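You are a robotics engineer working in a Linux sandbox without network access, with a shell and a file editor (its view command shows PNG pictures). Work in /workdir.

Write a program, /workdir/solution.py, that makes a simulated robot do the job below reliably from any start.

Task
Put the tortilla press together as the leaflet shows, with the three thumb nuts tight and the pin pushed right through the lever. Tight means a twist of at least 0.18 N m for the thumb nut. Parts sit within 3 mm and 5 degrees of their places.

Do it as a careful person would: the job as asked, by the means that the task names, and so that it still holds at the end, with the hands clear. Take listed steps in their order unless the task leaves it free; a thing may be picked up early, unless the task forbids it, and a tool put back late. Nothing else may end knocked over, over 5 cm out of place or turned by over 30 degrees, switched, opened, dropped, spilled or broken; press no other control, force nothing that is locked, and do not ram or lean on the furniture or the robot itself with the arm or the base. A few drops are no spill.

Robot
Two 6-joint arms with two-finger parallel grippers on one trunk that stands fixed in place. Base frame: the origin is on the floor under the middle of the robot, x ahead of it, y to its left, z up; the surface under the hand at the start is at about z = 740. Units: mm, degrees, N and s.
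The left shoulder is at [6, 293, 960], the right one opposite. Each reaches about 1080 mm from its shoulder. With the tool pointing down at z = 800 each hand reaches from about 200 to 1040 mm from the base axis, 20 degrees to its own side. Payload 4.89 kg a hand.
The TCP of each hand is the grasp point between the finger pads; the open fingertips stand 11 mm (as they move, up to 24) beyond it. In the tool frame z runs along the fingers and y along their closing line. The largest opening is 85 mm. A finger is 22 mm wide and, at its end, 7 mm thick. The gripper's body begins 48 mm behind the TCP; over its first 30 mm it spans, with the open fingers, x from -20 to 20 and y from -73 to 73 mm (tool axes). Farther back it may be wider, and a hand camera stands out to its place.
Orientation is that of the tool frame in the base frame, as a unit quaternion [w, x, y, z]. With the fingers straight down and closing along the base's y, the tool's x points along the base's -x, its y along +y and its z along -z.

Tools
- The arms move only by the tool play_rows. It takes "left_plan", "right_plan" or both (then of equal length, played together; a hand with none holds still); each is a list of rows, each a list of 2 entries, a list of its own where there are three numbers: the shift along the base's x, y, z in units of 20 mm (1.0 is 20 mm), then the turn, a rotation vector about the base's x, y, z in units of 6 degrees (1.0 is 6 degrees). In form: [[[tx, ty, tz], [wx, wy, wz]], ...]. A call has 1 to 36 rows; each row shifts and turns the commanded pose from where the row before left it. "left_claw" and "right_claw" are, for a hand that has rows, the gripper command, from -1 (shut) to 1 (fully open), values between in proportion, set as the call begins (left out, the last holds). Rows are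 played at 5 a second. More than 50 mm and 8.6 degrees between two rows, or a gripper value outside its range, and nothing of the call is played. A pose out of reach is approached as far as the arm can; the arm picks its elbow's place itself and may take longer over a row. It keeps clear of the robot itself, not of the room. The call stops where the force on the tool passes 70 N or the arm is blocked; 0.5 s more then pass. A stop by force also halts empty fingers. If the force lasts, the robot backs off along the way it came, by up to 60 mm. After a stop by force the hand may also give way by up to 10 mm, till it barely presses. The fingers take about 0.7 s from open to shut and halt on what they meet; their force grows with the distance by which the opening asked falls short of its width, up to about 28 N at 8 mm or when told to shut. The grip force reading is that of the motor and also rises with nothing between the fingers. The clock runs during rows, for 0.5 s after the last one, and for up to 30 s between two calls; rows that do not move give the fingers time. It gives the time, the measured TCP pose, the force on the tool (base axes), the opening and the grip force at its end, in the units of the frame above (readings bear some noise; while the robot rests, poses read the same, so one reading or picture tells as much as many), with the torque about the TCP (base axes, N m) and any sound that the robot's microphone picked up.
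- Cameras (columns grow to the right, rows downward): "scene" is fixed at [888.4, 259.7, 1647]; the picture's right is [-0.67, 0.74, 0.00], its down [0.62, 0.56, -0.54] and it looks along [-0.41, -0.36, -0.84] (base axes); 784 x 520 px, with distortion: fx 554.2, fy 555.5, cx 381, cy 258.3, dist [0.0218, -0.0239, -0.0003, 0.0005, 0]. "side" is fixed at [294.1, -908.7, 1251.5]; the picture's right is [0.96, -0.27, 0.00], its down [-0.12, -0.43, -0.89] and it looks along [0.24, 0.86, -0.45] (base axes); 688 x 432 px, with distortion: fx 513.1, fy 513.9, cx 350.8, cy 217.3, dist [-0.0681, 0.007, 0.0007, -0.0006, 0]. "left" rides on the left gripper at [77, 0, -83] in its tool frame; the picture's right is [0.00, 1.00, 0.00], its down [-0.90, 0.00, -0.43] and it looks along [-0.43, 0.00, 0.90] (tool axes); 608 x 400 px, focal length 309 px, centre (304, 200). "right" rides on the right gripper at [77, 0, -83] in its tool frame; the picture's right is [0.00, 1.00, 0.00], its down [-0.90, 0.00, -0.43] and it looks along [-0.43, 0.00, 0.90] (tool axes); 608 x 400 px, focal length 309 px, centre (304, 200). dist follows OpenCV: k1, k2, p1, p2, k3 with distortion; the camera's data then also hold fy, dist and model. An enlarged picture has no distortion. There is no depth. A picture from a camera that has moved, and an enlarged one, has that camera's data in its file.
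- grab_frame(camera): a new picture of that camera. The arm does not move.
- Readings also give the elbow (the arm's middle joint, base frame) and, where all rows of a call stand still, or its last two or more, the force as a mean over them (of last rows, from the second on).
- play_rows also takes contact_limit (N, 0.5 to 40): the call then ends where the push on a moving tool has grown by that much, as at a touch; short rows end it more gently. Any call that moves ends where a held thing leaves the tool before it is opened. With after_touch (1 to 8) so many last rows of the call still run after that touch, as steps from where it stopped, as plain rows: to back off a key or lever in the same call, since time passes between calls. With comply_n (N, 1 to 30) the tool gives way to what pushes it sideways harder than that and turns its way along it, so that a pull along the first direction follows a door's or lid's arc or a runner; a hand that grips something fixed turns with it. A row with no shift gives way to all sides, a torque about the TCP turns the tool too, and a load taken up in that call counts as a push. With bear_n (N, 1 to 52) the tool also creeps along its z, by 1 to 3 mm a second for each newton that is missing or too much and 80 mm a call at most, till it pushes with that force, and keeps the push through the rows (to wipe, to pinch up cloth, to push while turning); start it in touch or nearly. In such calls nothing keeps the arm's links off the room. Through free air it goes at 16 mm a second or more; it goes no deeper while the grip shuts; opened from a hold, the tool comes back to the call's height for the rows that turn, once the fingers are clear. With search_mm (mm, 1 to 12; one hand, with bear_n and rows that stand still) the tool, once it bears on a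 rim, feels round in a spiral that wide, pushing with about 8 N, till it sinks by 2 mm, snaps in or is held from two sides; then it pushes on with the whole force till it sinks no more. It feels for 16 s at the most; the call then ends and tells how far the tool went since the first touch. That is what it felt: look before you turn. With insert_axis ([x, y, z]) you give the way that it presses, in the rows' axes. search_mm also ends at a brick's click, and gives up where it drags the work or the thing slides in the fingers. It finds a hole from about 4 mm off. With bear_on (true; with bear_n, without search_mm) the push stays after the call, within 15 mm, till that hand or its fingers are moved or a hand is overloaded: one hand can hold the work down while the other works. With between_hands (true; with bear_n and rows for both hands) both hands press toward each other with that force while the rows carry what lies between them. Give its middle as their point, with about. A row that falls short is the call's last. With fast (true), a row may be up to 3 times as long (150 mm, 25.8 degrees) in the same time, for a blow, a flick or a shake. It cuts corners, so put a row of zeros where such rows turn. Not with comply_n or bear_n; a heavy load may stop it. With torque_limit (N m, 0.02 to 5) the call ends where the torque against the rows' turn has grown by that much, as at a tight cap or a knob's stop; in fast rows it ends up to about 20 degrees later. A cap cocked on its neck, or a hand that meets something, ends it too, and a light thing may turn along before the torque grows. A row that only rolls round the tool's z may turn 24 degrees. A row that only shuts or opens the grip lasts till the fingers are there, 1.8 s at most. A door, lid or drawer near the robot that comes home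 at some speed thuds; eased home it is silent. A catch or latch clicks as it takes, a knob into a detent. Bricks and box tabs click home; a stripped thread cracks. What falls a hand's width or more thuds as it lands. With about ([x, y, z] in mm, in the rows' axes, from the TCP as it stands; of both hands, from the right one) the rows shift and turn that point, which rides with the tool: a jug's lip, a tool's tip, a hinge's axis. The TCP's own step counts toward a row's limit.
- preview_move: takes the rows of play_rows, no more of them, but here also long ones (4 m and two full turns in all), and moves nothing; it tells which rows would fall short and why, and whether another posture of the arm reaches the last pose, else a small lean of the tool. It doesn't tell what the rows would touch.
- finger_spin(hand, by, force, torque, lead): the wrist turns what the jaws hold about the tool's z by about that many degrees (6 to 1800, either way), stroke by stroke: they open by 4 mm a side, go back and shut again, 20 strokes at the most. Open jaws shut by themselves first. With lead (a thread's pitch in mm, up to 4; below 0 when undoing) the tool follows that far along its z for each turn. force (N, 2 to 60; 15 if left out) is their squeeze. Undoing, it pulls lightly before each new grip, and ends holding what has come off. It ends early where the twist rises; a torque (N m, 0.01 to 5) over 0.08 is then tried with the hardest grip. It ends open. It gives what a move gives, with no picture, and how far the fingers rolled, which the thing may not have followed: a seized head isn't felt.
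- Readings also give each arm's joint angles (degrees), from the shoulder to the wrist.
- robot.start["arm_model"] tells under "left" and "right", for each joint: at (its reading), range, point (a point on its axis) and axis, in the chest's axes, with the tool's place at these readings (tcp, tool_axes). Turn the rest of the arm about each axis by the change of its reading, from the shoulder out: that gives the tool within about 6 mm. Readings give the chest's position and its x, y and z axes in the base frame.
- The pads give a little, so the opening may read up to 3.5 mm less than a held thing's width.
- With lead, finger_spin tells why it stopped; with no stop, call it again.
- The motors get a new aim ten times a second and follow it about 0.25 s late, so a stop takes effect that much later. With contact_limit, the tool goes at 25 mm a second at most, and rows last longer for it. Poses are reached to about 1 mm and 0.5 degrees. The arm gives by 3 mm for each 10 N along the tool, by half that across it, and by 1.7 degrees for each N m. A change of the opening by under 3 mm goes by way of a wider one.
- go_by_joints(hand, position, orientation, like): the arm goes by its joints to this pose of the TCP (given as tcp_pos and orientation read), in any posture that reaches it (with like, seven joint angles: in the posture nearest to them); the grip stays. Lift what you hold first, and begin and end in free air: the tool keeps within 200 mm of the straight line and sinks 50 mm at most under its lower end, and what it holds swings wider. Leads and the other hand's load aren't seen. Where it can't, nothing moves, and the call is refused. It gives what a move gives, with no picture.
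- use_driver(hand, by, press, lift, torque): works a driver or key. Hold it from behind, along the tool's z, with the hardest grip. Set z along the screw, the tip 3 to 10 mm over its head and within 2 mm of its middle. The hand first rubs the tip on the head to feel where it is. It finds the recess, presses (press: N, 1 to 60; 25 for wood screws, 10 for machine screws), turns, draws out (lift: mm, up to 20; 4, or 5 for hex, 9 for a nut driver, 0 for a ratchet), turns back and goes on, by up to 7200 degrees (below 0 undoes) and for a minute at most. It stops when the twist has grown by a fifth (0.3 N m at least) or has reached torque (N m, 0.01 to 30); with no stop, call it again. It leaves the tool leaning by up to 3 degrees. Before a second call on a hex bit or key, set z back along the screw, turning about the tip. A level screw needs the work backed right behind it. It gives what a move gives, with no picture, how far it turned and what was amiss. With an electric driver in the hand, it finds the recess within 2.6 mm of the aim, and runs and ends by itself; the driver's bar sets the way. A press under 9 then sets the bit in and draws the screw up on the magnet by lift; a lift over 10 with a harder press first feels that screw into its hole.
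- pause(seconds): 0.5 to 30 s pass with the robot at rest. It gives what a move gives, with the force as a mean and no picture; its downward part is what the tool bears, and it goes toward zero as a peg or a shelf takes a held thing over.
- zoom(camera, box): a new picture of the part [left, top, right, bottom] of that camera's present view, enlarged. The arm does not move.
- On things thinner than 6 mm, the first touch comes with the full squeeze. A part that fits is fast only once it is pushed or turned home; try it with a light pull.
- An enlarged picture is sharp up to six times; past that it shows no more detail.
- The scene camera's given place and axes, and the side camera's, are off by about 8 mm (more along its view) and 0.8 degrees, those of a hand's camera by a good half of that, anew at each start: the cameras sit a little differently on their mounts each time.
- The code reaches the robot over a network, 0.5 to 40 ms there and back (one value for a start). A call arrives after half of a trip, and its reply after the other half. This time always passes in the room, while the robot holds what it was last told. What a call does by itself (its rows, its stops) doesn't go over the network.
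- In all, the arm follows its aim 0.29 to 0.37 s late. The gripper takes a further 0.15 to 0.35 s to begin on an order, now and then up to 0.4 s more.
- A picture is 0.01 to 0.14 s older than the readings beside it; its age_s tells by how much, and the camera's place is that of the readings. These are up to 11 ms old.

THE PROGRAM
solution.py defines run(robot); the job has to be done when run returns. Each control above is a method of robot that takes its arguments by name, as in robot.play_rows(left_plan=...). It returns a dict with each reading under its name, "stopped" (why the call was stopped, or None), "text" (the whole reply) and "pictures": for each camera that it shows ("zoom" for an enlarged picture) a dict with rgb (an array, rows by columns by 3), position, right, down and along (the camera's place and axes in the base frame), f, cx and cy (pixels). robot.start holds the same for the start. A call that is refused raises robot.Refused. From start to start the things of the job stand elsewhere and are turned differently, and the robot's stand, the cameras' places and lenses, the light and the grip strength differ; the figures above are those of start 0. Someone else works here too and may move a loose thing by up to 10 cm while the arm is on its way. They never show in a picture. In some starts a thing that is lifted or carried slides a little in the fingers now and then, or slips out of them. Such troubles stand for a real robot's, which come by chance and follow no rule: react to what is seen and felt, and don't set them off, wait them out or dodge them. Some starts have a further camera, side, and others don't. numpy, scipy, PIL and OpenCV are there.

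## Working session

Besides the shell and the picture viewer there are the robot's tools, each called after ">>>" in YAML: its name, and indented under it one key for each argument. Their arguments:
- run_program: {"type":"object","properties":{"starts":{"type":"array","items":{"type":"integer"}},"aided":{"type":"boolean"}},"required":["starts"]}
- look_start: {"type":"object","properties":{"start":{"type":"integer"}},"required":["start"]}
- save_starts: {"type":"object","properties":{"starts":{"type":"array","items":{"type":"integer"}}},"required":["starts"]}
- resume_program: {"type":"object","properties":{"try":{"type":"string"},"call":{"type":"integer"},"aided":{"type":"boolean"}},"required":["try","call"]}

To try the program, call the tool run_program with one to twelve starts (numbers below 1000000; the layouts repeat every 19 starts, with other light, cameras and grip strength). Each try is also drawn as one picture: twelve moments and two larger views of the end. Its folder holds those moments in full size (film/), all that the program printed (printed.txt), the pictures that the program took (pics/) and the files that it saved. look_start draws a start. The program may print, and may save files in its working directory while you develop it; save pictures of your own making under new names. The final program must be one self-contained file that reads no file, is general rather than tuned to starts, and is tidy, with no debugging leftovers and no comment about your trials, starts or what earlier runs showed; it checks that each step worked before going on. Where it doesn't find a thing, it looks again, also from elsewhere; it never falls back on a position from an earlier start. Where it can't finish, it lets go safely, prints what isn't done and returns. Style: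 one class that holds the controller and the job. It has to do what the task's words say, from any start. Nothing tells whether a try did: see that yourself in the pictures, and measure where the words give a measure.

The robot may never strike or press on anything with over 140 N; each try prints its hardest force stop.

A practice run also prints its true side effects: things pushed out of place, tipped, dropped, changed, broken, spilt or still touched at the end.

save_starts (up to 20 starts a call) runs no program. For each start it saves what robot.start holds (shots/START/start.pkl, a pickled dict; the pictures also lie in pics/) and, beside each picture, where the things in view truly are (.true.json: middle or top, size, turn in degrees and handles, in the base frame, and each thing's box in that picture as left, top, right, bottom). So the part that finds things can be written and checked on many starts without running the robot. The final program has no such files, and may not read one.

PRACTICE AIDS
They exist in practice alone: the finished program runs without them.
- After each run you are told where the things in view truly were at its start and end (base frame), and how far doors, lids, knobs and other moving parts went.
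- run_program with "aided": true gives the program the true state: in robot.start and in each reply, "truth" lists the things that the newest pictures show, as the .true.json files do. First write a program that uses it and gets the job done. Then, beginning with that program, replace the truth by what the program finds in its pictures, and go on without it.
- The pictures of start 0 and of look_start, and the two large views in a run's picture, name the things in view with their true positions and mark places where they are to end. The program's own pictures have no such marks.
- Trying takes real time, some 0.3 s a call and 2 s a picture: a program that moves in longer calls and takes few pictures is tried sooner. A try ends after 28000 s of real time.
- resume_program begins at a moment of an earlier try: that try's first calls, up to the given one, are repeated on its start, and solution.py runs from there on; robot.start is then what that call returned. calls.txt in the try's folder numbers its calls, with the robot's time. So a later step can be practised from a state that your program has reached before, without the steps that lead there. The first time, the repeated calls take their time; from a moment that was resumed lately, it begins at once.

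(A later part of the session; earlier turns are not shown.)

```bash
cd /workdir; cat src/a_geom.py src/b_models.py
```

```text
import collections
import functools
import itertools
from types import SimpleNamespace

import cv2
import numpy as np
from scipy.spatial.transform import Rotation

X, Y, Z = np.eye(3)


# ---------------------------------------------------------------- poses (4 x 4, mm)

def unit(v):
    return v / np.maximum(np.linalg.norm(v, axis=-1, keepdims=True), 1e-9)


def shift(*v):
    pose = np.eye(4)
    pose[:3, 3] = np.hstack(v)
    return pose


def turn(axis, degrees=1.0):
    pose = np.eye(4)
    pose[:3, :3] = Rotation.from_rotvec(np.multiply(axis, degrees), degrees=True).as_matrix()
    return pose


def turns(axis, count):
    return [turn(axis, 360 * k / count) for k in range(count)]


def frame(x, y, z, origin):
    pose = np.eye(4)
    pose[:3] = np.column_stack([x, y, z, origin])
    return pose


def inv(pose):
    return np.linalg.inv(pose)


def carry(pose, points):
    return np.asarray(points, float) @ pose[:3, :3].T + pose[:3, 3]


def turn_between(a, b):
    """The rotation vector, in degrees and base axes, that turns pose a into pose b."""
    return Rotation.from_matrix(b[:3, :3] @ a[:3, :3].T).as_rotvec(degrees=True)


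def nudge(pose, twist, centre):
    """The pose shifted by twist[:3] and turned about centre by twist[3:] degrees."""
    return shift(centre + twist[:3]) @ turn(twist[3:]) @ shift(-centre) @ pose


def turn_onto(a, b):
    """The least turn that lays the direction a along b."""
    return frame(*Rotation.align_vectors([b], [a])[0].as_matrix().T, np.zeros(3))


def heading(v):
    return np.degrees(np.arctan2(v[1], v[0]))


def wrap(degrees):
    return (degrees + 180.0) % 360.0 - 180.0


def lean(v):
    """The angle of unit vectors from straight up."""
    return np.degrees(np.arccos(np.clip(v[..., 2], -1, 1)))


# ---------------------------------------------------------------- shapes

def prism(outline, axis, low, high, paint):
    """A convex outline in the two other coordinates, drawn out along one coordinate axis."""
    outline = np.asarray(outline, float)
    ends = [np.insert(outline, axis, at, axis=1) for at in (low, high)]
    corners = np.vstack(ends)
    nexts = [np.roll(end, -1, axis=0) for end in ends]
    sides = unit(np.cross(nexts[0] - ends[0], np.eye(3)[axis]))
    sides *= np.sign(np.sum(sides * (ends[0] - corners.mean(0)), axis=1))[:, None]
    normals = np.vstack([sides, -np.eye(3)[axis], np.eye(3)[axis]])
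    edges = [*zip(ends[0], nexts[0]), *zip(ends[1], nexts[1]), *zip(*ends)]
    return SimpleNamespace(corners=corners, normals=normals, offsets=(corners @ normals.T).max(0),
                           edges=edges, paint=paint, round=None)


def box(xs, ys, zs, paint):
    return prism([(xs[0], ys[0]), (xs[1], ys[0]), (xs[1], ys[1]), (xs[0], ys[1])], 2, *zs, paint)


def rod(axis, at, low, high, radii, paint, rims=()):
    """A cylinder or cone along a coordinate axis; rims lists the ends (0, 1) that show an edge."""
    radii = np.broadcast_to(np.asarray(radii, float), 2)
    along = np.eye(3)[axis]
    centres = np.array([np.insert(np.asarray(at, float), axis, v) for v in (low, high)])
    angles = np.arange(12) * np.pi / 6
    spokes = np.insert(np.column_stack([np.cos(angles), np.sin(angles)]), axis, 0, axis=1)
    corners = np.vstack([c + r * spokes for c, r in zip(centres, radii)])
    normals = np.vstack([unit(spokes + along * (radii[0] - radii[1]) / (high - low)), -along, along])
    offsets = (corners @ normals.T).max(0)
    offsets[:12] -= 0.05 * radii.max()
    edges = [e for end in rims for e in ring(axis, at, (low, high)[end], radii[end])]
    return SimpleNamespace(corners=corners, normals=normals, offsets=offsets, edges=edges,
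                           paint=paint, round=(centres, radii))


def ring(axis, at, level, radius):
    count = 16 if radius < 6 else 32
    angles = np.arange(count + 1) * 2 * np.pi / count
    flat = np.add(at, radius / np.cos(np.pi / count) * np.column_stack([np.cos(angles), np.sin(angles)]))
    points = np.insert(flat, axis, level, axis=1)
    return list(zip(points[:-1], points[1:]))


def depth_in(solids, points):
    """How deep each point lies in the solids; below zero, about how far it is from them."""
    return np.max([(s.offsets - points @ s.normals.T).min(-1) for s in solids], axis=0)


def shape(solids, holes=(), spacing=2.5, **traits):
    """A thing's model: its solids, and points with directions on every edge that can show.

    Its traits: mark, its telling paint; same, the turns that leave it as it is; twins, those that
    nearly do; ups, the ways up in which it can rest; perches, the heights over the table at which it
    may lie; rights, the lean from which it still falls upright; grips, each a point, a closing line,
    a width, and how far beyond the point the fingertips may go.
    """
    points, tangents, line = [], [], []
    edges = [e for s in solids for e in s.edges]
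    for k, (a, b) in enumerate([*edges, *itertools.chain(*holes)]):
        length = np.linalg.norm(b - a)
        count = max(1, int(length / (spacing * max(1, length / 100))))
        on_edge = a + (b - a) * (np.arange(count)[:, None] + 0.5) / count
        tangent = (b - a) / length
        if k < len(edges) and length > 3:
            u = unit(np.cross(tangent, [0.31, 0.53, 0.79]))
            angles = (np.arange(48) + 0.37) * np.pi / 24
            around = 0.4 * (np.outer(np.cos(angles), u) + np.outer(np.sin(angles), np.cross(tangent, u)))
            filled = (depth_in(solids, on_edge[:, None] + around) > 0).mean(1)
            on_edge = on_edge[(np.abs(filled - 0.5) > 0.03) & (filled < 0.9)]
        points.extend(on_edge)
        tangents.extend([tangent] * len(on_edge))
        line.extend([k] * len(on_edge))
    corners = np.vstack([s.corners for s in solids])
    points = np.reshape(points, (-1, 3))
    traits = {"same": [np.eye(4)], "twins": [], "ups": [Z], "perches": (0, 8), "grips": [], "rights": 60, **traits}
    return SimpleNamespace(solids=solids, points=points, tangents=np.reshape(tangents, (-1, 3)),
                           line=np.array(line, int), corners=corners, outline=np.vstack([corners, points]),
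                           middle=(corners.min(0) + corners.max(0)) / 2, size=np.ptp(corners, axis=0).max(), **traits)


def joined(pieces):
    """One model made of several, each given with its pose in their common frame."""
    solids = []
    for model, pose in pieces:
        for s in model.solids:
            normals = s.normals @ pose[:3, :3].T
            solids.append(SimpleNamespace(normals=normals, offsets=s.offsets + normals @ pose[:3, 3],
                                          round=s.round and (carry(pose, s.round[0]), s.round[1])))
    points = np.vstack([carry(pose, model.points) for model, pose in pieces])
    return SimpleNamespace(solids=solids, points=points, middle=points.mean(0),
                           tangents=np.vstack([model.tangents @ pose[:3, :3].T for model, pose in pieces]),
                           line=np.concatenate([model.line + 2000 * k for k, (model, _) in enumerate(pieces)]))


def hidden(solids, eye, points):
    """Whether a solid stands between the eye and each point."""
    result = np.zeros(len(points), bool)
    for s in solids:
        room = s.offsets - 0.15 - s.normals @ eye
        rate = (points - eye) @ s.normals.T
        at = room / np.where(np.abs(rate) < 1e-9, 1e-9, rate)
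        enter = np.where(rate <= -1e-9, at, 0).max(1)
        leave = np.where(rate > -1e-9, at, 1).min(1)
        result |= enter < np.minimum(leave, 1)
    return result


def visible_edges(model, eye):
    """Points and directions of the edges and round outlines that an eye in the part's frame sees."""
    points, tangents, line = [model.points], [model.tangents], [model.line]
    for k, s in enumerate(model.solids):
        if s.round is not None:
            (a, b), radii = s.round
            side = unit(np.cross(b - a, eye - a))
            count = max(2, int(np.linalg.norm(b - a) / 2))
            share = (np.arange(count)[:, None] + 0.5) / count
            for sign in (-1, 1):
                p, q = a + sign * radii[0] * side, b + sign * radii[1] * side
                points.append(p + (q - p) * share)
                tangents.append(np.tile(unit(q - p), (count, 1)))
                line.append(np.full(count, 1000 + 2 * k + (sign > 0)))
    points, tangents, line = np.vstack(points), np.vstack(tangents), np.concatenate(line)
    seen = ~hidden(model.solids, eye, points)
    return points[seen], tangents[seen], line[seen]


# ---------------------------------------------------------------- the parts
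# The press's frame: x runs from the fork to the hinge, z up, the origin under the base's middle.

def base_shape():
    solids = [box((-132.4, 132.4), (-85, 85), (0, 25), "dark"),
              prism([(76.5, 25), (86.7, 25), (86.7, 38.3), (84.2, 40.8), (76.5, 40.8)], 1, -55, 55, "dark"),
              box((86.7, 96), (-55, 55), (25, 30.5), "dark"),
              prism([(96, 25), (131.4, 25), (131.4, 40.8), (98.5, 40.8), (96, 38.3)], 1, -55, 55, "dark"),
              rod(2, (114.5, 0), 40.8, 66.2, 2.95, "steel", [1])]
    for side in (-1, 1):
        solids += [rod(2, (114.5, 34.1 * side), 40.8, 47, 3, "steel"),
                   rod(2, (-111, 60.2 * side), 25, 49.7, 2.95, "steel", [1])]
    return shape(solids, mark="dark", perches=(0,))


def plate_shape():
    ridge = [(-59.3, 18.5), (59.3, 18.5), (59.3, 37.6), (23.9, 52.6), (-23.9, 52.6), (-59.3, 37.6)]
    ear = [(75.5, 0), (108.2, 0), (112.2, 4), (112.2, 14.5), (108.2, 18.5), (75.5, 18.5)]
    return shape([box((-75, 75.5), (-75.6, 75.6), (0, 18.5), "light"), prism(ridge, 0, -2.3, 27.5, "dark"),
                  prism(ear, 1, -75.6, -56.6, "light"), prism(ear, 1, 56.6, 75.6, "light"),
                  rod(1, (103.2, 10), -56.6, 56.6, 4, "steel")],
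                 mark="dark", perches=(0, 8, 25), grips=[((12.6, 0, 36), X, 30, (12, 7))])


def block_shape():
    holes = [ring(2, (10.45, y), z, 3.95) for y in (-34.1, 0, 34.1) for z in (-6, 6)]
    return shape([box((-27.5, 27.5), (-48, 48), (-6, 6), "dark")], holes, mark="dark", same=turns(X, 2),
                 twins=[turn(Z, 180)], ups=[Z, Z, Z, X, Y],
                 grips=[((0, 0, 0), X, 55, (3.7, 2)), ((15, 0, 0), Z, 12, (8,)), ((-15, 0, 0), Z, 12, (8,))])


def fork_shape():
    solids = [box((-17, 17), (-76, 76), (0, 11.6), "dark"), box((-17, 17), (-24, 24), (11.6, 51.8), "dark"),
              box((-17, 17), (-24, -12), (51.8, 80), "dark"), box((-17, 17), (12, 24), (51.8, 80), "dark")]
    holes = [ring(2, (0, y), z, 4) for y in (-60.3, 60.3) for z in (0, 11.6)]
    holes += [ring(1, (0, 64.3), y, 4.7) for y in (-24, -12, 12, 24)]
    return shape(solids, holes, mark="dark", same=turns(Z, 2), ups=[Z, Z, X, unit(X + Z), unit(4 * Y - 3 * Z), -Z],
                 rights=24, grips=[((0, 0, 54), Y, 48, (8, 3)), ((0, 0, 38), X, 34, (10, 4))])


def lever_shape():
    solids = [box((-123.2, 58.8), (-11, 11), (-11, 11), "light"), rod(0, (0, 0), 58.8, 72, 7.8, "red"),
              rod(0, (0, 0), 72, 104, (7.8, 10.6), "red"), rod(0, (0, 0), 104, 116, 10.6, "red"),
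              rod(0, (0, 0), 116, 123.8, (10.6, 5), "red", [1])]
    holes = [ring(1, (-112, 0), y, 4.8) for y in (-11, 11)]
    return shape(solids, holes, mark="red", same=turns(X, 2), twins=[turn(X, 90)], ups=[Z, Y],
                 grips=[((x, 0, 0), way, 22, (7, 4)) for x in (-5, 25, -35) for way in (Y, Z)])


def pin_shape():
    return shape([rod(0, (0, 0), -20.1, -18.8, (7, 9.4), "black", [0]), rod(0, (0, 0), -18.8, 0, 9.4, "black", [1]),
                  rod(0, (0, 0), 0, 52, 4, "steel"), rod(0, (0, 0), 52, 58.5, (4, 1.9), "steel", [1])],
                 spacing=1.5, mark="black", same=turns(X, 24), ups=[Z, Z, Z, X], perches=(0, 8, 17),
                 grips=[((-13.5, 0, 0), Y, 19, (8, 6, 4))])


def nut_shape():
    angles = np.arange(49) * np.pi / 24
    spokes, knurl = np.column_stack([np.cos(angles), np.sin(angles)]), 0.55 * np.cos(12 * angles)[:, None]
    rims = [np.insert((radius + knurl) * spokes, 2, z, axis=1) for radius, z in ((13.3, -3.7), (13, 8.5))]
    return shape([rod(2, (0, 0), -3.7, 8.5, 13.9, "brass"), rod(2, (0, 0), -8.5, -3.7, 8.4, "brass", [0])],
                 [list(zip(rim, rim[1:])) for rim in rims] + [ring(2, (0, 0), z, 3.4) for z in (-8.5, 8.5)],
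                 mark="brass", same=turns(Z, 12), twins=[shift(0, 0, 5) @ turn(X, 180)], ups=[Z, -Z, X],
                 rights=24, grips=[((0, 0, 2.5), turn(Z, 15)[:3, 0], 27, (8, 5.5, 3, 1))])


def board_shape(width):
    return shape([box((-160, 160), (-width / 2, width / 2), (0, 8), "pale")], mark="pale", same=turns(Z, 2), perches=(0,))


NUTS = ("first nut", "second nut", "third nut")
LOOSE = ("plate", "lever", "fork", "block", *NUTS, "pin")
BOARDS = ("wide board", "narrow board")
PARTS = {"base": base_shape(), "plate": plate_shape(), "block": block_shape(), "fork": fork_shape(),
         "lever": lever_shape(), "pin": pin_shape(), **dict.fromkeys(NUTS, nut_shape()),
         "wide board": board_shape(230), "narrow board": board_shape(210),
         "pin's rest": shape([box((3, 45), (-9, 9), (-20, -4.5), "pale")]),
         "leaflet": shape([prism([(0, 0), (40, 0), (136, 265), (135, 265)], 1, -210, 210, "grey")], mark="grey")}


# ---------------------------------------------------------------- the hand

CAMERA = frame(Y, unit(np.array([-0.9027, 0, -0.4303])), unit(np.array([-0.4303, 0, 0.9027])), (77, 0, -83))
DOWN = turn(Y, 180)


def tip_reach(gap):
    """How far the fingertips stand beyond the TCP at this opening."""
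    return np.sqrt(57.5 ** 2 - (gap / 2 - 5.7) ** 2) - 33


@functools.cache
def hand_shape(gap):
    """The gripper, its camera and the wrist in the tool's frame, at an opening in whole mm."""
    pad, tip = gap / 2, tip_reach(gap)
    out, back = 64 + 0.09 * gap, -63 - 0.3 * gap
    solids = [box((-20, 20), (-42, 42), (-100, -48), "black"), box((-40, 40), (-40, 40), (-200, -100), "black"),
              box((-56, -29), (-18, 18), (-124, -83), "black")]
    for outline, width in (([(pad, tip), (pad + 7.5, tip), (pad + 7.5, tip - 7), (pad, tip - 7)], 11),
                           ([(pad, tip - 6), (pad + 13.5, tip - 6), (pad + 13.5, tip - 39), (pad, tip - 39)], 11),
                           ([(pad, tip - 37), (pad + 14, tip - 37), (pad + 32, tip - 46), (out, back),
                             (out - 4, back - 8), (8, -90)], 14),
                           ([(pad, tip - 42), (pad + 14, tip - 42), (20, -80), (7, -85)], 18)):
        solids += [prism(np.multiply(outline, (side, 1)), 0, -width, width, "black") for side in (-1, 1)]
    seen = list(solids)
    solids += [box((40, 102), (-16, 16), (-126, -82), "black"), box((-62, 62), (-62, 62), (-310, -190), "black")]
    return shape(solids, spacing=4, in_view=seen)
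```

```bash
cd /workdir; cat src/c_edges.py src/d_search.py
```

```text
# ---------------------------------------------------------------- pictures

def make_view(picture, mount=np.eye(4)):
    """A picture with its camera's pose; mount corrects the camera's place on the hand."""
    axes = Rotation.from_matrix(np.column_stack([picture[k] for k in ("right", "down", "along")]))
    told = frame(*axes.as_matrix().T, picture["position"])
    return SimpleNamespace(rgb=cv2.GaussianBlur(picture["rgb"].astype(np.float32), (0, 0), 0.7), told=told,
                           pose=told @ mount, f=picture["f"], centre=np.array([picture["cx"], picture["cy"]]) - 0.5,
                           blockers=[])


def project(view, points):
    local = (points - view.pose[:3, 3]) @ view.pose[:3, :3]
    return view.f * local[..., :2] / np.maximum(local[..., 2:], 1.0) + view.centre


def sample(image, pixels):
    flat = pixels.reshape(len(pixels), -1, 2).astype(np.float32)
    values = cv2.remap(image, flat, None, cv2.INTER_LINEAR, borderMode=cv2.BORDER_REPLICATE)
    return values.reshape(pixels.shape[:-1] + image.shape[2:])


def inside(view, pixels, margin=0):
    return np.all((pixels >= margin) & (pixels <= np.array(view.rgb.shape[1::-1]) - 1 - margin), axis=-1)


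def match_edges(model, pose, view, reach, others=()):
    """Seeks the picture's edge across each visible model edge, up to reach mm away.

    Gives the model points, the way across each edge, the miss along it in mm, and a weight.
    """
    eye = view.pose[:3, 3]
    points, tangents, line = visible_edges(model, carry(inv(pose), eye))
    points, tangents = carry(pose, points), tangents @ pose[:3, :3].T
    keep = inside(view, project(view, points), 3) & ((points - eye) @ view.pose[:3, 2] > 20)
    keep &= np.abs(np.sum(tangents * unit(points - eye), axis=1)) < 0.97
    for solids, at in [*view.blockers, *others]:
        back = inv(at)
        keep[keep] = ~hidden(solids, carry(back, eye), carry(back, points[keep]))
    points, tangents, line = points[keep], tangents[keep], line[keep]
    if len(points) < 6:
        return None
    across = unit(np.cross(points - eye, tangents))
    pixels = project(view, points)
    along = unit(project(view, points + tangents) - pixels)
    normal = along[:, ::-1] * [-1, 1]
    scale = np.sum((project(view, points + across) - pixels) * normal, axis=1)
    normal, scale = normal * np.sign(scale)[:, None], np.abs(scale)
    half = int(np.ceil(max(2.0, reach * np.median(scale))))
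    steps = np.arange(-half - 2, half + 3)
    spots = (pixels[:, None, None] + steps[:, None, None] * normal[:, None, None]
             + np.array([-1.5, 0, 1.5])[:, None] * along[:, None, None])
    colours = sample(view.rgb, spots).mean(2)
    slope = np.linalg.norm(colours[:, 2:] - colours[:, :-2], axis=2)
    contrast = slope / (np.linalg.norm(colours[:, 1:-1], axis=2) + 40)
    peak = (slope[:, 1:-1] >= slope[:, :-2]) & (slope[:, 1:-1] > slope[:, 2:])
    merit = peak * np.tanh(contrast[:, 1:-1] / 0.12) * np.exp(-1.2 * (steps[2:-2] / half) ** 2)
    best, rows = merit.argmax(1), np.arange(len(points))
    left, top, right = (slope[rows, best + k] for k in range(3))
    offset = steps[best + 2] + np.clip(0.5 * (right - left) / np.maximum(2 * top - left - right, 1e-6), -0.5, 0.5)
    weight = peak[rows, best] * np.clip((contrast[rows, best + 1] - 0.015) / 0.06, 0, 1)
    return SimpleNamespace(points=points, across=across, miss=offset / scale, weight=weight, scale=scale, line=line)


def edge_equations(match, centre, reach):
    """The normal equations for a twist about centre that brings the model onto the matched edges."""
    rows = np.hstack([match.across, np.radians(np.cross(match.points - centre, match.across))])
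    spread = 0.12 + 0.4 / match.scale
    weight = match.weight / spread ** 2 / (1 + (match.miss / np.maximum(0.3 * reach, spread)) ** 2) ** 2
    weight /= np.maximum(1, np.bincount(match.line)[match.line] / 8) ** 0.5
    return rows.T @ (rows * weight[:, None]), rows.T @ (weight * match.miss)


def stiffness(spreads, axes=np.eye(3)):
    """How firmly a pose is believed, from its spreads along (mm) and about (degrees) these axes."""
    both = np.kron(np.eye(2), axes)
    return both @ np.diag(1 / np.square(spreads, dtype=float)) @ both.T


def twist_between(a, b, point):
    """The twist about a point of the part that leads from its pose a to its pose b."""
    return np.r_[carry(b, point) - carry(a, point), turn_between(a, b)]


def fit(model, guess, views, reaches, belief, others=(), start=None):
    """Draws the model onto the pictures' edges, seeking them less far away in each round."""
    pose = guess if start is None else start
    for reach in reaches:
        centre = carry(pose, model.middle)
        left, right = belief.copy(), belief @ twist_between(pose, guess, model.middle)
        for view in views:
            match = match_edges(model, pose, view, reach, others)
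            if match:
                terms = edge_equations(match, centre, reach)
                left, right = left + terms[0], right + terms[1]
        pose = nudge(pose, np.linalg.solve(left, right), centre)
    return pose


def support(model, pose, views, others=()):
    """The share of the model's visible edges that the pictures bear out."""
    matches = [m for m in (match_edges(model, pose, view, 2.0, others) for view in views) if m]
    good = sum(np.sum(m.weight * np.exp(-0.5 * (m.miss / (0.35 + 0.5 / m.scale)) ** 2)) for m in matches)
    return good / (sum(len(m.miss) for m in matches) + 10)

# ---------------------------------------------------------------- finding parts

PAINTS = ("dark", "light", "pale", "red", "brass", "black", "grey")
EDGE_SPOTS, FACE_SPOTS = 48, 32


def grey_cast(rgb):
    """The colour that grey things take in this picture, against green."""
    colours = rgb[::4, ::4].reshape(-1, 3).astype(float)
    colours = colours[(colours.min(1) > 50) & (colours.max(1) < 245)]
    ratios, cast = np.log(colours / colours[:, 1:2]), np.zeros(3)
    for width in (0.15, 0.12, 0.1, 0.08, 0.06, 0.05, 0.05, 0.04, 0.04):
        weight = np.exp(-0.5 * np.sum((ratios - cast) ** 2, axis=1) / width ** 2)
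        cast = weight @ ratios / (weight.sum() + 1e-9)
    return np.exp(cast)


def band(values, low, high, soft):
    return np.clip(np.minimum(values - low, high - values) / soft + 0.5, 0, 1)


def paint_maps(rgb, cast):
    """For each paint, how well each pixel's colour suits it."""
    hue, sat, value = cv2.split(cv2.cvtColor((rgb / cast / 255).astype(np.float32), cv2.COLOR_RGB2HSV))
    hue = wrap(hue)
    glare = band(rgb[..., 1], 232, 300, 20)
    maps = {"dark": band(hue, 5, 24, 5) * band(sat, 0.24, 2, 0.12),
            "light": band(hue, 22, 38 + 12 * band(rgb[..., 0], 240, 300, 20), 5) * band(sat, 0.22, 2, 0.1),
            "pale": np.maximum(band(hue, 34, 70, 5) * band(sat, 0.12, 0.58, 0.08), glare),
            "red": band(hue, -20, 6, 5) * band(sat, 0.45, 2, 0.15),
            "brass": np.maximum(band(hue, 31, 75, 5) * band(sat + 0.012 * np.maximum(hue - 45, 0), 0.64, 2, 0.12),
                                0.5 * glare),
            "black": band(value, -1, 0.28, 0.14) * band(sat * value, -1, 0.06, 0.04),
            "grey": band(sat, -1, 0.14, 0.08) * band(value, 0.15, 2, 0.1)}
    return np.dstack([maps[paint] for paint in PAINTS]).astype(np.float32)


def edge_distances(rgb):
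    """For each of eight directions, each pixel's distance from an edge that runs that way."""
    light = np.log(rgb + 25)
    dx, dy = (cv2.Sobel(light, cv2.CV_32F, *order) * 250 for order in ((1, 0), (0, 1)))
    edges = cv2.Canny(dx.astype(np.int16), dy.astype(np.int16), 45, 80, L2gradient=True) > 0
    doubled = np.arctan2(2 * (dx * dy).sum(2), (dx * dx - dy * dy).sum(2))
    layers = [~(edges & (np.cos(doubled - k * np.pi / 4) < -0.7)) for k in range(8)]
    return np.dstack([cv2.distanceTransform(layer.astype(np.uint8), cv2.DIST_L2, 3) for layer in layers])


def silhouette(view, solids, pose, grow=0):
    mask = np.zeros(view.rgb.shape[:2], np.uint8)
    for solid in solids:
        corners = carry(pose, solid.corners)
        if ((corners - view.pose[:3, 3]) @ view.pose[:3, 2]).min() > 5:
            cv2.fillConvexPoly(mask, cv2.convexHull(project(view, corners).round().astype(np.int32)), 1)
    return cv2.dilate(mask, np.ones((2 * grow + 1,) * 2, np.uint8)) > 0


def study(view):
    """Adds to a view what the search reads: paints, edges, and where the fingers leave it free."""
    if not hasattr(view, "paints"):
        view.paints, view.edges = paint_maps(view.rgb, view.cast), edge_distances(view.rgb).clip(0, 99)
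        view.free = ~silhouette(view, *view.blockers[0], 3)
        view.free[[0, -1]] = view.free[:, [0, -1]] = False
    return view


@functools.cache
def aspects(name):
    """For each side from which a part can be seen: spots on its edges, next to them, and on its faces."""
    model, chance = PARTS[name], np.random.default_rng(0)
    inner, paints = [], []
    solids = [s for s in model.solids if s.paint in PAINTS]
    for s in solids:
        low, high = s.corners.min(0), s.corners.max(0)
        points = chance.uniform(low, high, (int(np.sort(high - low)[1:].prod() / 25) + 30, 3))
        points = points[depth_in([s], points) > min(2, 0.2 * (high - low).min())]
        inner.extend(points)
        paints.extend([PAINTS.index(s.paint)] * len(points))
    order = np.concatenate([chance.permutation(np.flatnonzero(np.equal(paints, p)))[:120] for p in set(paints)])
    inner, paints = np.array(inner)[order], np.array(paints)[order]
    spots = np.zeros((7, 7, 7, 2 * EDGE_SPOTS + FACE_SPOTS, 3), np.float32)
    wanted = np.zeros((7, 7, 7, FACE_SPOTS), int)
    for side in itertools.product(range(-3, 4), repeat=3):
        if 2.1 < np.linalg.norm(side) < 3.9:
            eye = model.middle + 350 * unit(np.array(side, float))
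            points, tangents, _ = visible_edges(model, eye)
            edge = np.linspace(0, len(points) - 1, EDGE_SPOTS).astype(int)
            seen = np.ones(len(inner), bool)
            for p in set(paints):
                seen[paints == p] = ~hidden([s for s in solids if s.paint != PAINTS[p]], eye, inner[paints == p])
            face = np.flatnonzero(seen)[np.linspace(0, seen.sum() - 1, FACE_SPOTS).astype(int)]
            spots[side] = np.vstack([points[edge], points[edge] + tangents[edge], inner[face]])
            wanted[side] = paints[face]
    return spots, wanted, inner[paints == PAINTS.index(model.mark)]


def look_up(view, pixels):
    """The rows and columns of these pixels, held within the picture."""
    height, width = view.free.shape
    return (np.clip(pixels[..., 1] + 0.5, 0, height - 1).astype(int),
            np.clip(pixels[..., 0] + 0.5, 0, width - 1).astype(int))


def likeness(name, poses, views, slack):
    """How well each of many poses explains the views' edges, to within slack mm, and their colours."""
    if len(poses) > 1000:
        return np.concatenate([likeness(name, poses[k:k + 1000], views, slack) for k in range(0, len(poses), 1000)])
    spots, wanted, _ = aspects(name)
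    sums, counts = np.zeros((2, len(poses))), np.zeros((2, len(poses)))
    for view in views:
        local = (inv(view.pose) @ poses).astype(np.float32)
        middles = local[:, :3, :3] @ PARTS[name].middle + local[:, :3, 3]
        near = inside(view, project(view, carry(view.pose, middles)), -60) & (middles[:, 2] > 40)
        local, middles = local[near], middles[near]
        sides = tuple(np.round(-3 * unit(np.einsum("nji,nj->ni", local[:, :3, :3], middles))).astype(int).T)
        points = spots[sides] @ local[:, :3, :3].transpose(0, 2, 1) + local[:, None, :3, 3]
        pixels = points[..., :2] * (view.f / np.maximum(points[..., 2:], 1)) + view.centre.astype(np.float32)
        edge, ahead, face = np.split(pixels, [EDGE_SPOTS, 2 * EDGE_SPOTS], axis=1)
        way = np.round(np.arctan2(*(ahead - edge).T[::-1]).T * 8 / np.pi).astype(int) % 8
        edge, face = look_up(view, edge), look_up(view, face)
        fits = 1 / (1 + (view.edges[*edge, way] / (0.8 + slack * view.f / middles[:, 2:])) ** 2)
        for k, (values, free) in enumerate(((fits, view.free[edge]), (view.paints[*face, wanted[sides]], view.free[face]))):
            sums[k, near] += (values * free).mean(1)
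            counts[k, near] += free.mean(1)
    edges, colours = (sums + 0.02) / (counts + 0.1)
    return edges * (0.25 + 0.75 * colours)


def scatter(poses, point, spreads, chance, axes=np.eye(3)):
    """The poses, each shifted and turned about a point of the part by chance."""
    twists = chance.normal(size=(len(poses), 2, 3)) * np.reshape(spreads, (2, 3)) @ axes.T
    result = poses.copy()
    result[:, :3, :3] = Rotation.from_rotvec(twists[:, 1], degrees=True).as_matrix() @ poses[:, :3, :3]
    result[:, :3, 3] += twists[:, 0] + (poses[:, :3, :3] - result[:, :3, :3]) @ point
    return result


def apart(model, poses, pose):
    """How far each of the poses puts the part from where pose puts it, its symmetries allowed for."""
    probes = np.hstack([model.middle + np.diag(np.ptp(model.corners, axis=0)) / 2 * s for s in (-1, 1)]).reshape(-1, 3)
    placed = probes @ poses[..., :3, :3].swapaxes(-1, -2) + poses[..., None, :3, 3]
    return np.min([np.linalg.norm(placed - carry(pose @ same, probes), axis=-1).max(-1) for same in model.same], axis=0)


def best_of(model, poses, merits, count, spacing):
    """The best poses that differ from each other by more than spacing."""
    poses, chosen = poses[np.argsort(-merits)[:40 * count]], []
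    while len(poses) and len(chosen) < count:
        chosen.append(poses[0])
        poses = poses[apart(model, poses, poses[0]) > spacing]
    return np.array(chosen)


def climb(name, poses, views, spreads, counts, axes=np.eye(3), others=()):
    """Improves the best of the poses by ever finer random trials; counts tells how many go on each time."""
    model, chance = PARTS[name], np.random.default_rng(0)
    slack = float(np.clip(model.size / 30, 1.5, 5))
    poses = best_of(model, poses, likeness(name, poses, views, slack), counts[0], 2.5 * slack)
    for count, fineness in zip(counts[1:], np.geomspace(1, 0.2, len(counts) - 1)):
        for _ in range(2):
            trials = scatter(np.repeat(poses, 40, axis=0), model.middle, np.multiply(spreads, fineness), chance, axes)
            trials[::40] = poses
            merits = (likeness(name, trials, views, slack * fineness) * ~crowded(name, trials, others)).reshape(-1, 40)
            poses = trials.reshape(-1, 40, 4, 4)[np.arange(len(poses)), merits.argmax(1)]
        poses = best_of(model, poses, merits.max(1), count, slack)
    return poses


def paint_seen(views, paint, points):
    """How well each point has this paint in the views that show it."""
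    total, count = np.zeros(len(points)), np.zeros(len(points))
    for view in views:
        at = look_up(view, project(view, points))
        total += view.paints[*at, PAINTS.index(paint)] * view.free[at]
        count += view.free[at]
    return total / np.maximum(count, 1)


def resting_poses(name, places, count):
    """Poses in which the thing rests with its mark over one of the places; a part may also lean."""
    model, chance = PARTS[name], np.random.default_rng(0)
    upright = np.array([turn_onto(up, Z)[:3, :3] for up in model.ups])
    leaning = chance.normal(size=(count, 3)) * [15, 15, 0] * (chance.random((count, 1)) < 0.3) * (name in LOOSE)
    spins = Rotation.from_rotvec(np.outer(chance.uniform(-np.pi, np.pi, count), Z))
    axes = (spins * Rotation.from_rotvec(leaning, degrees=True)).as_matrix()
    axes = axes @ upright[chance.integers(len(upright), size=count)]
    marks, places = chance.choice(aspects(name)[2], count), chance.choice(places, count)
    poses = np.tile(np.eye(4), (count, 1, 1))
    poses[:, :3, :3] = axes
    poses[:, :3, 3] = places - np.einsum("nij,nj->ni", axes, marks)
    poses[:, 2, 3] = places[:, 2] - (axes[:, 2] @ model.corners.T).min(1)
    return poses


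def merit(name, pose, views, others=()):
    """How well one fitted pose is borne out, from 0 to 1."""
    return float(np.sqrt(likeness(name, pose[None], views, 0.8)[0] * support(PARTS[name], pose, views, others)))


def mark_at(name, poses):
    """Where the middle of the thing's telling paint is, in one pose or in many."""
    return poses[..., :3, :3] @ aspects(name)[2].mean(0) + poses[..., :3, 3]


def crowded(name, poses, others):
    """Which of the poses would put the thing's mark into the bulk of another thing, or next to one of its kind."""
    result = np.zeros(len(poses), bool)
    for solids, at in others:
        bulk, margin = [s for s in solids if s.paint != "steel"], 10 if solids is PARTS[name].solids else 1.5
        result |= depth_in(bulk, carry(inv(at), mark_at(name, poses))) > -margin
    return result


def best_fits(name, poses, views, others):
    """The best of these poses, fitted to the views, each with its merit, best first."""
    model = PARTS[name]
    tilt = 300 / model.size
    spreads = np.array([model.size / 30, model.size / 30, 2.5, tilt + 3, tilt + 3, tilt + 5])
    if name not in LOOSE:
        spreads[2:5] = 0.01
    poses = poses[~crowded(name, poses, others)]
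    if not len(poses):
        return []
    poses = np.array([fit(model, pose, views, (3, 2, 1.5, 1), stiffness(spreads), others)
                      for pose in climb(name, poses, views, spreads, (50, 20, 10, 6, 5), others=others)])
    fits = [(merit(name, pose, views, others), pose) for pose in poses[~crowded(name, poses, others)]]
    return sorted(fits, key=lambda found: -found[0])


def search(name, views, places, others=()):
    """The thing's likeliest poses with their merits, best first. places are points on what it may rest on."""
    model = PARTS[name]
    height = min(np.median(aspects(name)[2][:, 2]) - model.corners[:, 2].min(), 40)
    weight = paint_seen(views, model.mark, places + height * Z) ** 4 + 1e-9
    for solids, pose in others:
        weight[depth_in(solids, carry(inv(pose), places + max(height, 9) * Z)) > -4] = 1e-12
    places = np.random.default_rng(0).choice(places, 4000, p=weight / weight.sum())
    return best_fits(name, resting_poses(name, places, 6000 * len(model.ups)), views, others)


def refine(name, guess, views, spreads, others=(), axes=np.eye(3), starts=6, pivot=None):
    """The best fit of the part near a guess that may be off by about these spreads, turned about pivot."""
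    model, belief = PARTS[name], stiffness(spreads, axes)
    pivot = model.middle if pivot is None else pivot
    poses = scatter(np.tile(guess, (100 * starts, 1, 1)), pivot, spreads, np.random.default_rng(0), axes)
    poses = climb(name, poses, views, np.divide(spreads, 2), (starts, starts // 2, 2, 2), axes)
    fits = [fit(model, guess, views, (3, 2, 1.5, 1, 1), belief, others, start) for start in (guess, *poses)]
    return max(fits, key=lambda pose: merit(name, pose, views, others))


def tidy(name, pose):
    """The same pose, told with the part's top as near to up as it goes, and level if it nearly is."""
    model = PARTS[name]
    if name == "pin" and abs(pose[2, 0]) < 0.9:
        across = unit(np.cross(Z, pose[:3, 0]))
        pose = frame(pose[:3, 0], across, np.cross(pose[:3, 0], across), pose[:3, 3])
    pose = max((pose @ same for same in model.same), key=lambda other: other[2, 2])
    if np.radians(lean(pose[:3, 2])) * model.size < 2:
        middle = carry(pose, model.middle)
        pose = shift(middle) @ turn_onto(pose[:3, 2], Z) @ shift(-middle) @ pose
    return pose


def fit_mount(guess, views):
    """Fits the base and the camera's place on the hand together, from views all round the base."""
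    model, pose, mount = PARTS["base"], guess, np.eye(4)
    belief = stiffness([20, 20, 5, 0.01, 0.01, 5])
    alone = [inv(view.pose) @ refine("base", guess, [view], [7, 7, 7, 0.5, 0.5, 1]) for view in views]
    for step, reach in enumerate((1.5, 1.5, 4, 3, 3, 2, 2, 1.5, 1, 1, 1)):
        centre = carry(pose, model.middle)
        left, right = np.zeros((12, 12)), np.zeros(12)
        left[:6, :6], left[6:, 6:] = belief, stiffness([4, 4, 9, 0.6, 0.6, 0.6])
        right[:6] = belief @ twist_between(pose, guess, model.middle)
        for view, seen in zip(views, alone):
            view.pose = view.told @ mount
            at = view.pose @ seen if step < 2 else pose
            match = match_edges(model, at, view, reach)
            if match:
                axes = view.pose[:3, :3]
                camera = np.kron(np.eye(2), axes)
                camera[:3, 3:] = np.radians(np.cross(axes.T, centre - view.pose[:3, 3]).T)
                both = np.hstack([np.eye(6), -camera])
                firm, pull = edge_equations(match, centre, reach)
                left += both.T @ firm @ both
                right += both.T @ (pull + firm @ twist_between(pose, at, model.middle))
        change = np.linalg.solve(left, right)
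        pose, mount = nudge(pose, change[:6], centre), mount @ shift(change[6:9]) @ turn(change[9:])
    for view in views:
        view.pose = view.told @ mount
    return pose, mount
```

```bash
cd /workdir; cat src/e_room.py src/f_arm.py src/g_plan.py src/x_dev.py
```

```text
# ---------------------------------------------------------------- the room on the table

CELL, CORNER = 3.0, np.array([180.0, -780.0])
GRID = CORNER + CELL * np.mgrid[:360, :500].transpose(1, 2, 0)
IN_REACH = np.hypot(GRID[..., 0], np.abs(GRID[..., 1]) - 293) < 970


def cell(points):
    """The row and column of the grid under each point."""
    return tuple(np.clip(((points[..., :2] - CORNER) / CELL).round().astype(int), 0, np.array(GRID.shape[:2]) - 1).T)


def table_top(views, height):
    """Which cells belong to the table: the hull of the widest grey surface at its height."""
    grey = paint_seen(views, "grey", np.insert(GRID, 2, height, axis=2).reshape(-1, 3)).reshape(GRID.shape[:2])
    grey = cv2.morphologyEx((grey > 0.7).astype(np.uint8), cv2.MORPH_OPEN, np.ones((4, 4), np.uint8))
    _, labels, stats, _ = cv2.connectedComponentsWithStats(grey)
    large = np.flatnonzero(stats[1:, cv2.CC_STAT_AREA] > 0.25 * stats[1:, cv2.CC_STAT_AREA].max(initial=0)) + 1
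    if not len(large):
        return np.ones(GRID.shape[:2], bool)
    hull = cv2.convexHull(cv2.findNonZero(np.isin(labels, large).astype(np.uint8)))
    return cv2.erode(cv2.fillConvexPoly(np.zeros_like(grey), hull, 1), np.ones((3, 3), np.uint8)) > 0


def relief(things, table, margin=0):
    """The height of the topmost surface within margin mm of each cell."""
    heights = np.full(GRID.shape[:2], table, np.float32)
    for solids, pose in things:
        for s in solids:
            corners, normals = carry(pose, s.corners), s.normals @ pose[:3, :3].T
            patch = tuple(slice(a, b + 1) for a, b in zip(cell(corners.min(0)), cell(corners.max(0))))
            rise = np.where(np.abs(normals[:, 2]) < 1e-6, 1e-6, normals[:, 2])
            planes = (s.offsets + normals @ pose[:3, 3] - GRID[patch] @ normals[:, :2].T) / rise
            top, bottom = planes[..., rise > 0].min(-1), planes[..., rise < 0].max(-1)
            heights[patch] = np.where(top > bottom, np.maximum(top, heights[patch]), heights[patch])
    return cv2.dilate(heights, cv2.getStructuringElement(cv2.MORPH_ELLIPSE, (2 * round(margin / CELL) + 1,) * 2))


def clearance(points, things, table):
    """About how far the points keep from the table and the things, up to 10 mm."""
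    least = min(10, points[:, 2].min() - table)
    for solids, pose in things:
        local, corners = carry(inv(pose), points), np.vstack([s.corners for s in solids])
        near = np.all((local > corners.min(0) - least) & (local < corners.max(0) + least), axis=1)
        if least > 0 and near.any():
            least = min(least, -depth_in(solids, local[near]).max())
    return least

# ---------------------------------------------------------------- the arms

JOINTS = (0, 1, 3, 4, 5, 6)
STILL = [[0, 0, 0], [0, 0, 0]]


def arm_chain(model, chest):
    """An arm's six turning joints in the base frame, at the readings of the start."""
    pick = {key: np.array(model[key], float)[list(JOINTS)] for key in ("at", "range", "point", "axis")}
    axes = Rotation.from_matrix(np.transpose(model["tool_axes"])).as_matrix()
    return SimpleNamespace(at=pick["at"], range=pick["range"], points=carry(chest, pick["point"]),
                           axes=unit(pick["axis"] @ chest[:3, :3].T), tool=chest @ frame(*axes.T, model["tcp"]))


def forward(chain, angles):
    """The tool's pose at these joint angles, and a point on and the axis of each joint."""
    turns = Rotation.from_rotvec(chain.axes * (angles - chain.at)[:, None], degrees=True).as_matrix()
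    pose, points, axes = np.eye(4), [], []
    for rotation, point, axis in zip(turns, chain.points, chain.axes):
        points.append(carry(pose, point))
        axes.append(pose[:3, :3] @ axis)
        pose = pose @ frame(*rotation.T, point - rotation @ point)
    return pose @ chain.tool, np.array(points), np.array(axes)


def joints_for(chain, goal):
    """Joint angles, in the start's posture, that reach the goal well within their ranges; else None."""
    angles = chain.at.copy()
    spin = turn_between(chain.tool, goal)[2]
    angles[5] += spin * chain.axes[5, 2]
    for _ in range(40):
        pose, points, axes = forward(chain, angles)
        miss = twist_between(pose, goal, np.zeros(3))
        if np.abs(miss).max() < 0.05:
            angles[5] = wrap(angles[5])
            room = min((angles - chain.range[:, 0]).min(), (chain.range[:, 1] - angles).min())
            return angles if room > 6 and angles[2] > 20 and 25 < angles[4] < 155 else None
        step = np.linalg.lstsq(np.vstack([np.radians(np.cross(axes, pose[:3, 3] - points)).T, axes.T]), miss)[0]
        angles += step / max(1.0, np.abs(step).max() / 25)
    return None


def wrist_points(chain, angles):
    """Points all round the wrist's links and the forearm's end."""
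    elbow, outer, inner = forward(chain, angles)[1][2:5]
    centres = np.vstack([np.linspace(inner, outer, 3), np.linspace(outer, elbow, 9)[1:4]])
    ways = unit(np.array([way for way in itertools.product((-1, 0, 1), repeat=3) if any(way)], float))
    return (centres[:, None] + 58 * ways).reshape(-1, 3)


def rows_along(poses, mm=45.0, degrees=8.0):
    """The rows of play_rows that lead through these poses."""
    rows = []
    for a, b in zip(poses, poses[1:]):
        way, spin = b[:3, 3] - a[:3, 3], turn_between(a, b)
        count = int(max(1, np.ceil(np.linalg.norm(way) / mm), np.ceil(np.linalg.norm(spin) / degrees)))
        rows += [[(way / count / 20).tolist(), (spin / count / 6).tolist()]] * count
    return rows


# ---------------------------------------------------------------- the leaflet's steps, and grasps

def step(name, seat, hover, lead, probes, way=-Z, within=2.5, follows=(0, 0, 0)):
    """A part goes along way onto its seat in the press's frame, from hover mm off.

    lead is its point that has to meet first; it is seated when its probes are within so many mm.
    The fork has play on its studs; follows tells by what share of that the seat moves along each axis.
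    """
    return SimpleNamespace(name=name, seat=seat, hover=hover, lead=np.array(lead, float), probes=probes,
                           way=way, within=within, follows=follows)


THREAD = 5.8    # how far a nut goes down from where its thread takes, to tight
FORK_SEAT = shift(-111, 0, 25)


def nut_step(name, x, y, tight):
    return step(name, shift(x, y, tight + THREAD), 12, (0, 0, -8.5), [(0, 0, -8.5), (0, 0, 8.5)])


STEPS = [step("plate", shift(-11.85, 0, 25), 20, (103.2, 0, 10), [(103.2, 0, 10), (20, -50, 0), (20, 50, 0)]),
         step("block", shift(104.05, 0, 46.8), 30, (10.45, 0, -6), [(10.45, -34, 0), (10.45, 34, 0), (-20, 0, 0)]),
         nut_step(NUTS[0], 114.5, 0, 61.4),
         step("fork", FORK_SEAT, 29, (0, 0, 0), [(0, -60, 0), (0, 60, 0), (0, 0, 64)]),
         nut_step(NUTS[1], -111, 60.2, 45.1),
         nut_step(NUTS[2], -111, -60.2, 45.1),
         step("lever", shift(1, 0, 88.7), 32, (-112, 0, 0), [(-112, -10, 0), (-112, 10, 0), (0, 0, 0)],
              within=2.0, follows=(0.5, 1, 0)),
         step("pin", shift(-111, -24, 88.8) @ turn(Z, 90), 63, (55, 0, 0), [(0, 0, 0), (30, 0, 0)],
              way=Y, within=1.8, follows=(1, 1, 0))]


@functools.cache
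def grasps(name):
    """Every way to grip a part: the tool's pose in the part's frame, the width, the lean that
    the hand has once the part is upright, and how little that grip is liked."""
    model, result = PARTS[name], []
    same = np.array(model.same)
    for rank, (point, closing, width, depths) in enumerate(model.grips):
        first = X if closing[2] else -Z
        for angle, flip, (shallow, depth) in itertools.product(range(0, 360, 15), (1, -1), enumerate(depths)):
            y, z = flip * closing, turn(closing, angle)[:3, :3] @ first
            tool = frame(np.cross(y, z), y, z, point + z * (depth - tip_reach(width)))
            askew = lean(-(same @ tool)[:, :3, 2]).min()
            dislike = 0.4 * rank + 0.8 * shallow + askew / 8 + (name in ("pin", "lever") and tool[0, 0] > 0.5)
            result += [SimpleNamespace(tool=turned @ tool, width=width, askew=askew, dislike=dislike) for turned in same]
    return result


def cheapest(options, extra):
    """Of (cost, option) pairs, the option whose cost and extra(option) together are least; None if all are endless."""
    best, least = None, np.inf
    for cost, option in sorted(options, key=lambda pair: pair[0]):
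        if cost >= least:
            break
        cost += extra(option)
        if cost < least:
            best, least = option, cost
    return best


def viewpoint(target, yaw, pitch, distance):
    """The tool's pose from which its camera looks at the target, pitch degrees off straight down."""
    camera = turn(Z, yaw) @ turn(Y, 25.5 - pitch) @ DOWN @ CAMERA
    camera[:3, 3] = target - distance * camera[:3, 2]
    return camera @ inv(CAMERA)

import pickle, os, time, traceback
np.set_printoptions(suppress=True, precision=2, linewidth=200)
CALLS=[0]; T0=time.process_time()
def log(*a):
    with open('log.txt','a') as f: print(f'[{CALLS[0]}]',*[round(float(x), 2) if isinstance(x, (float, np.floating)) else x for x in a],file=f)
def show(T): return f"{T[:3,3].round(1)}{turn_between(np.eye(4), T).round(1)}"
def note(r): return [l[:160] for l in r['text'].split('\n') if l and not l.startswith(('left','right','chest','clock'))]
def overlay(view,items,k=1):
    im=np.ascontiguousarray(np.clip(view.rgb[:,:,::-1],0,255).astype(np.uint8))
    for m,T in items:
        p,t,l=visible_edges(m,carry(inv(T),view.pose[:3,3]))
        for u in project(view,carry(T,p)):
            if abs(u).max()<5000: cv2.circle(im,(int(round(u[0]*16)),int(round(u[1]*16))),12,(0,255,0),-1,cv2.LINE_AA,4)
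    return im
COUNT=[0]
def save(tag,views,items):
    for v in views:
        COUNT[0]+=1; cv2.imwrite(f'ov_{COUNT[0]:03d}_c{CALLS[0]}_{tag.replace(" ","_")}.jpg',overlay(v,items))
def checkpoint(s,index):
    d={k:v for k,v in vars(s).items() if k not in('robot','reading')}; d['index']=index
    pickle.dump(d,open(f'state_{CALLS[0]}.pkl','wb'))
class Counted:
    def __init__(s,r): s.r=r; s.start=r.start; s.Refused=r.Refused
    def __getattr__(s,n):
        def f(**k):
            r=getattr(s.r,n)(**k); CALLS[0]+=1; return r
        return f
def restore(robot,run,call):
    s=PressBuilder.__new__(PressBuilder); s.robot=Counted(robot); s.reading=robot.start; CALLS[0]=call
    vars(s).update(pickle.load(open(f'/workdir/runs/{run}/state_{call}.pkl','rb')))
    return s
```

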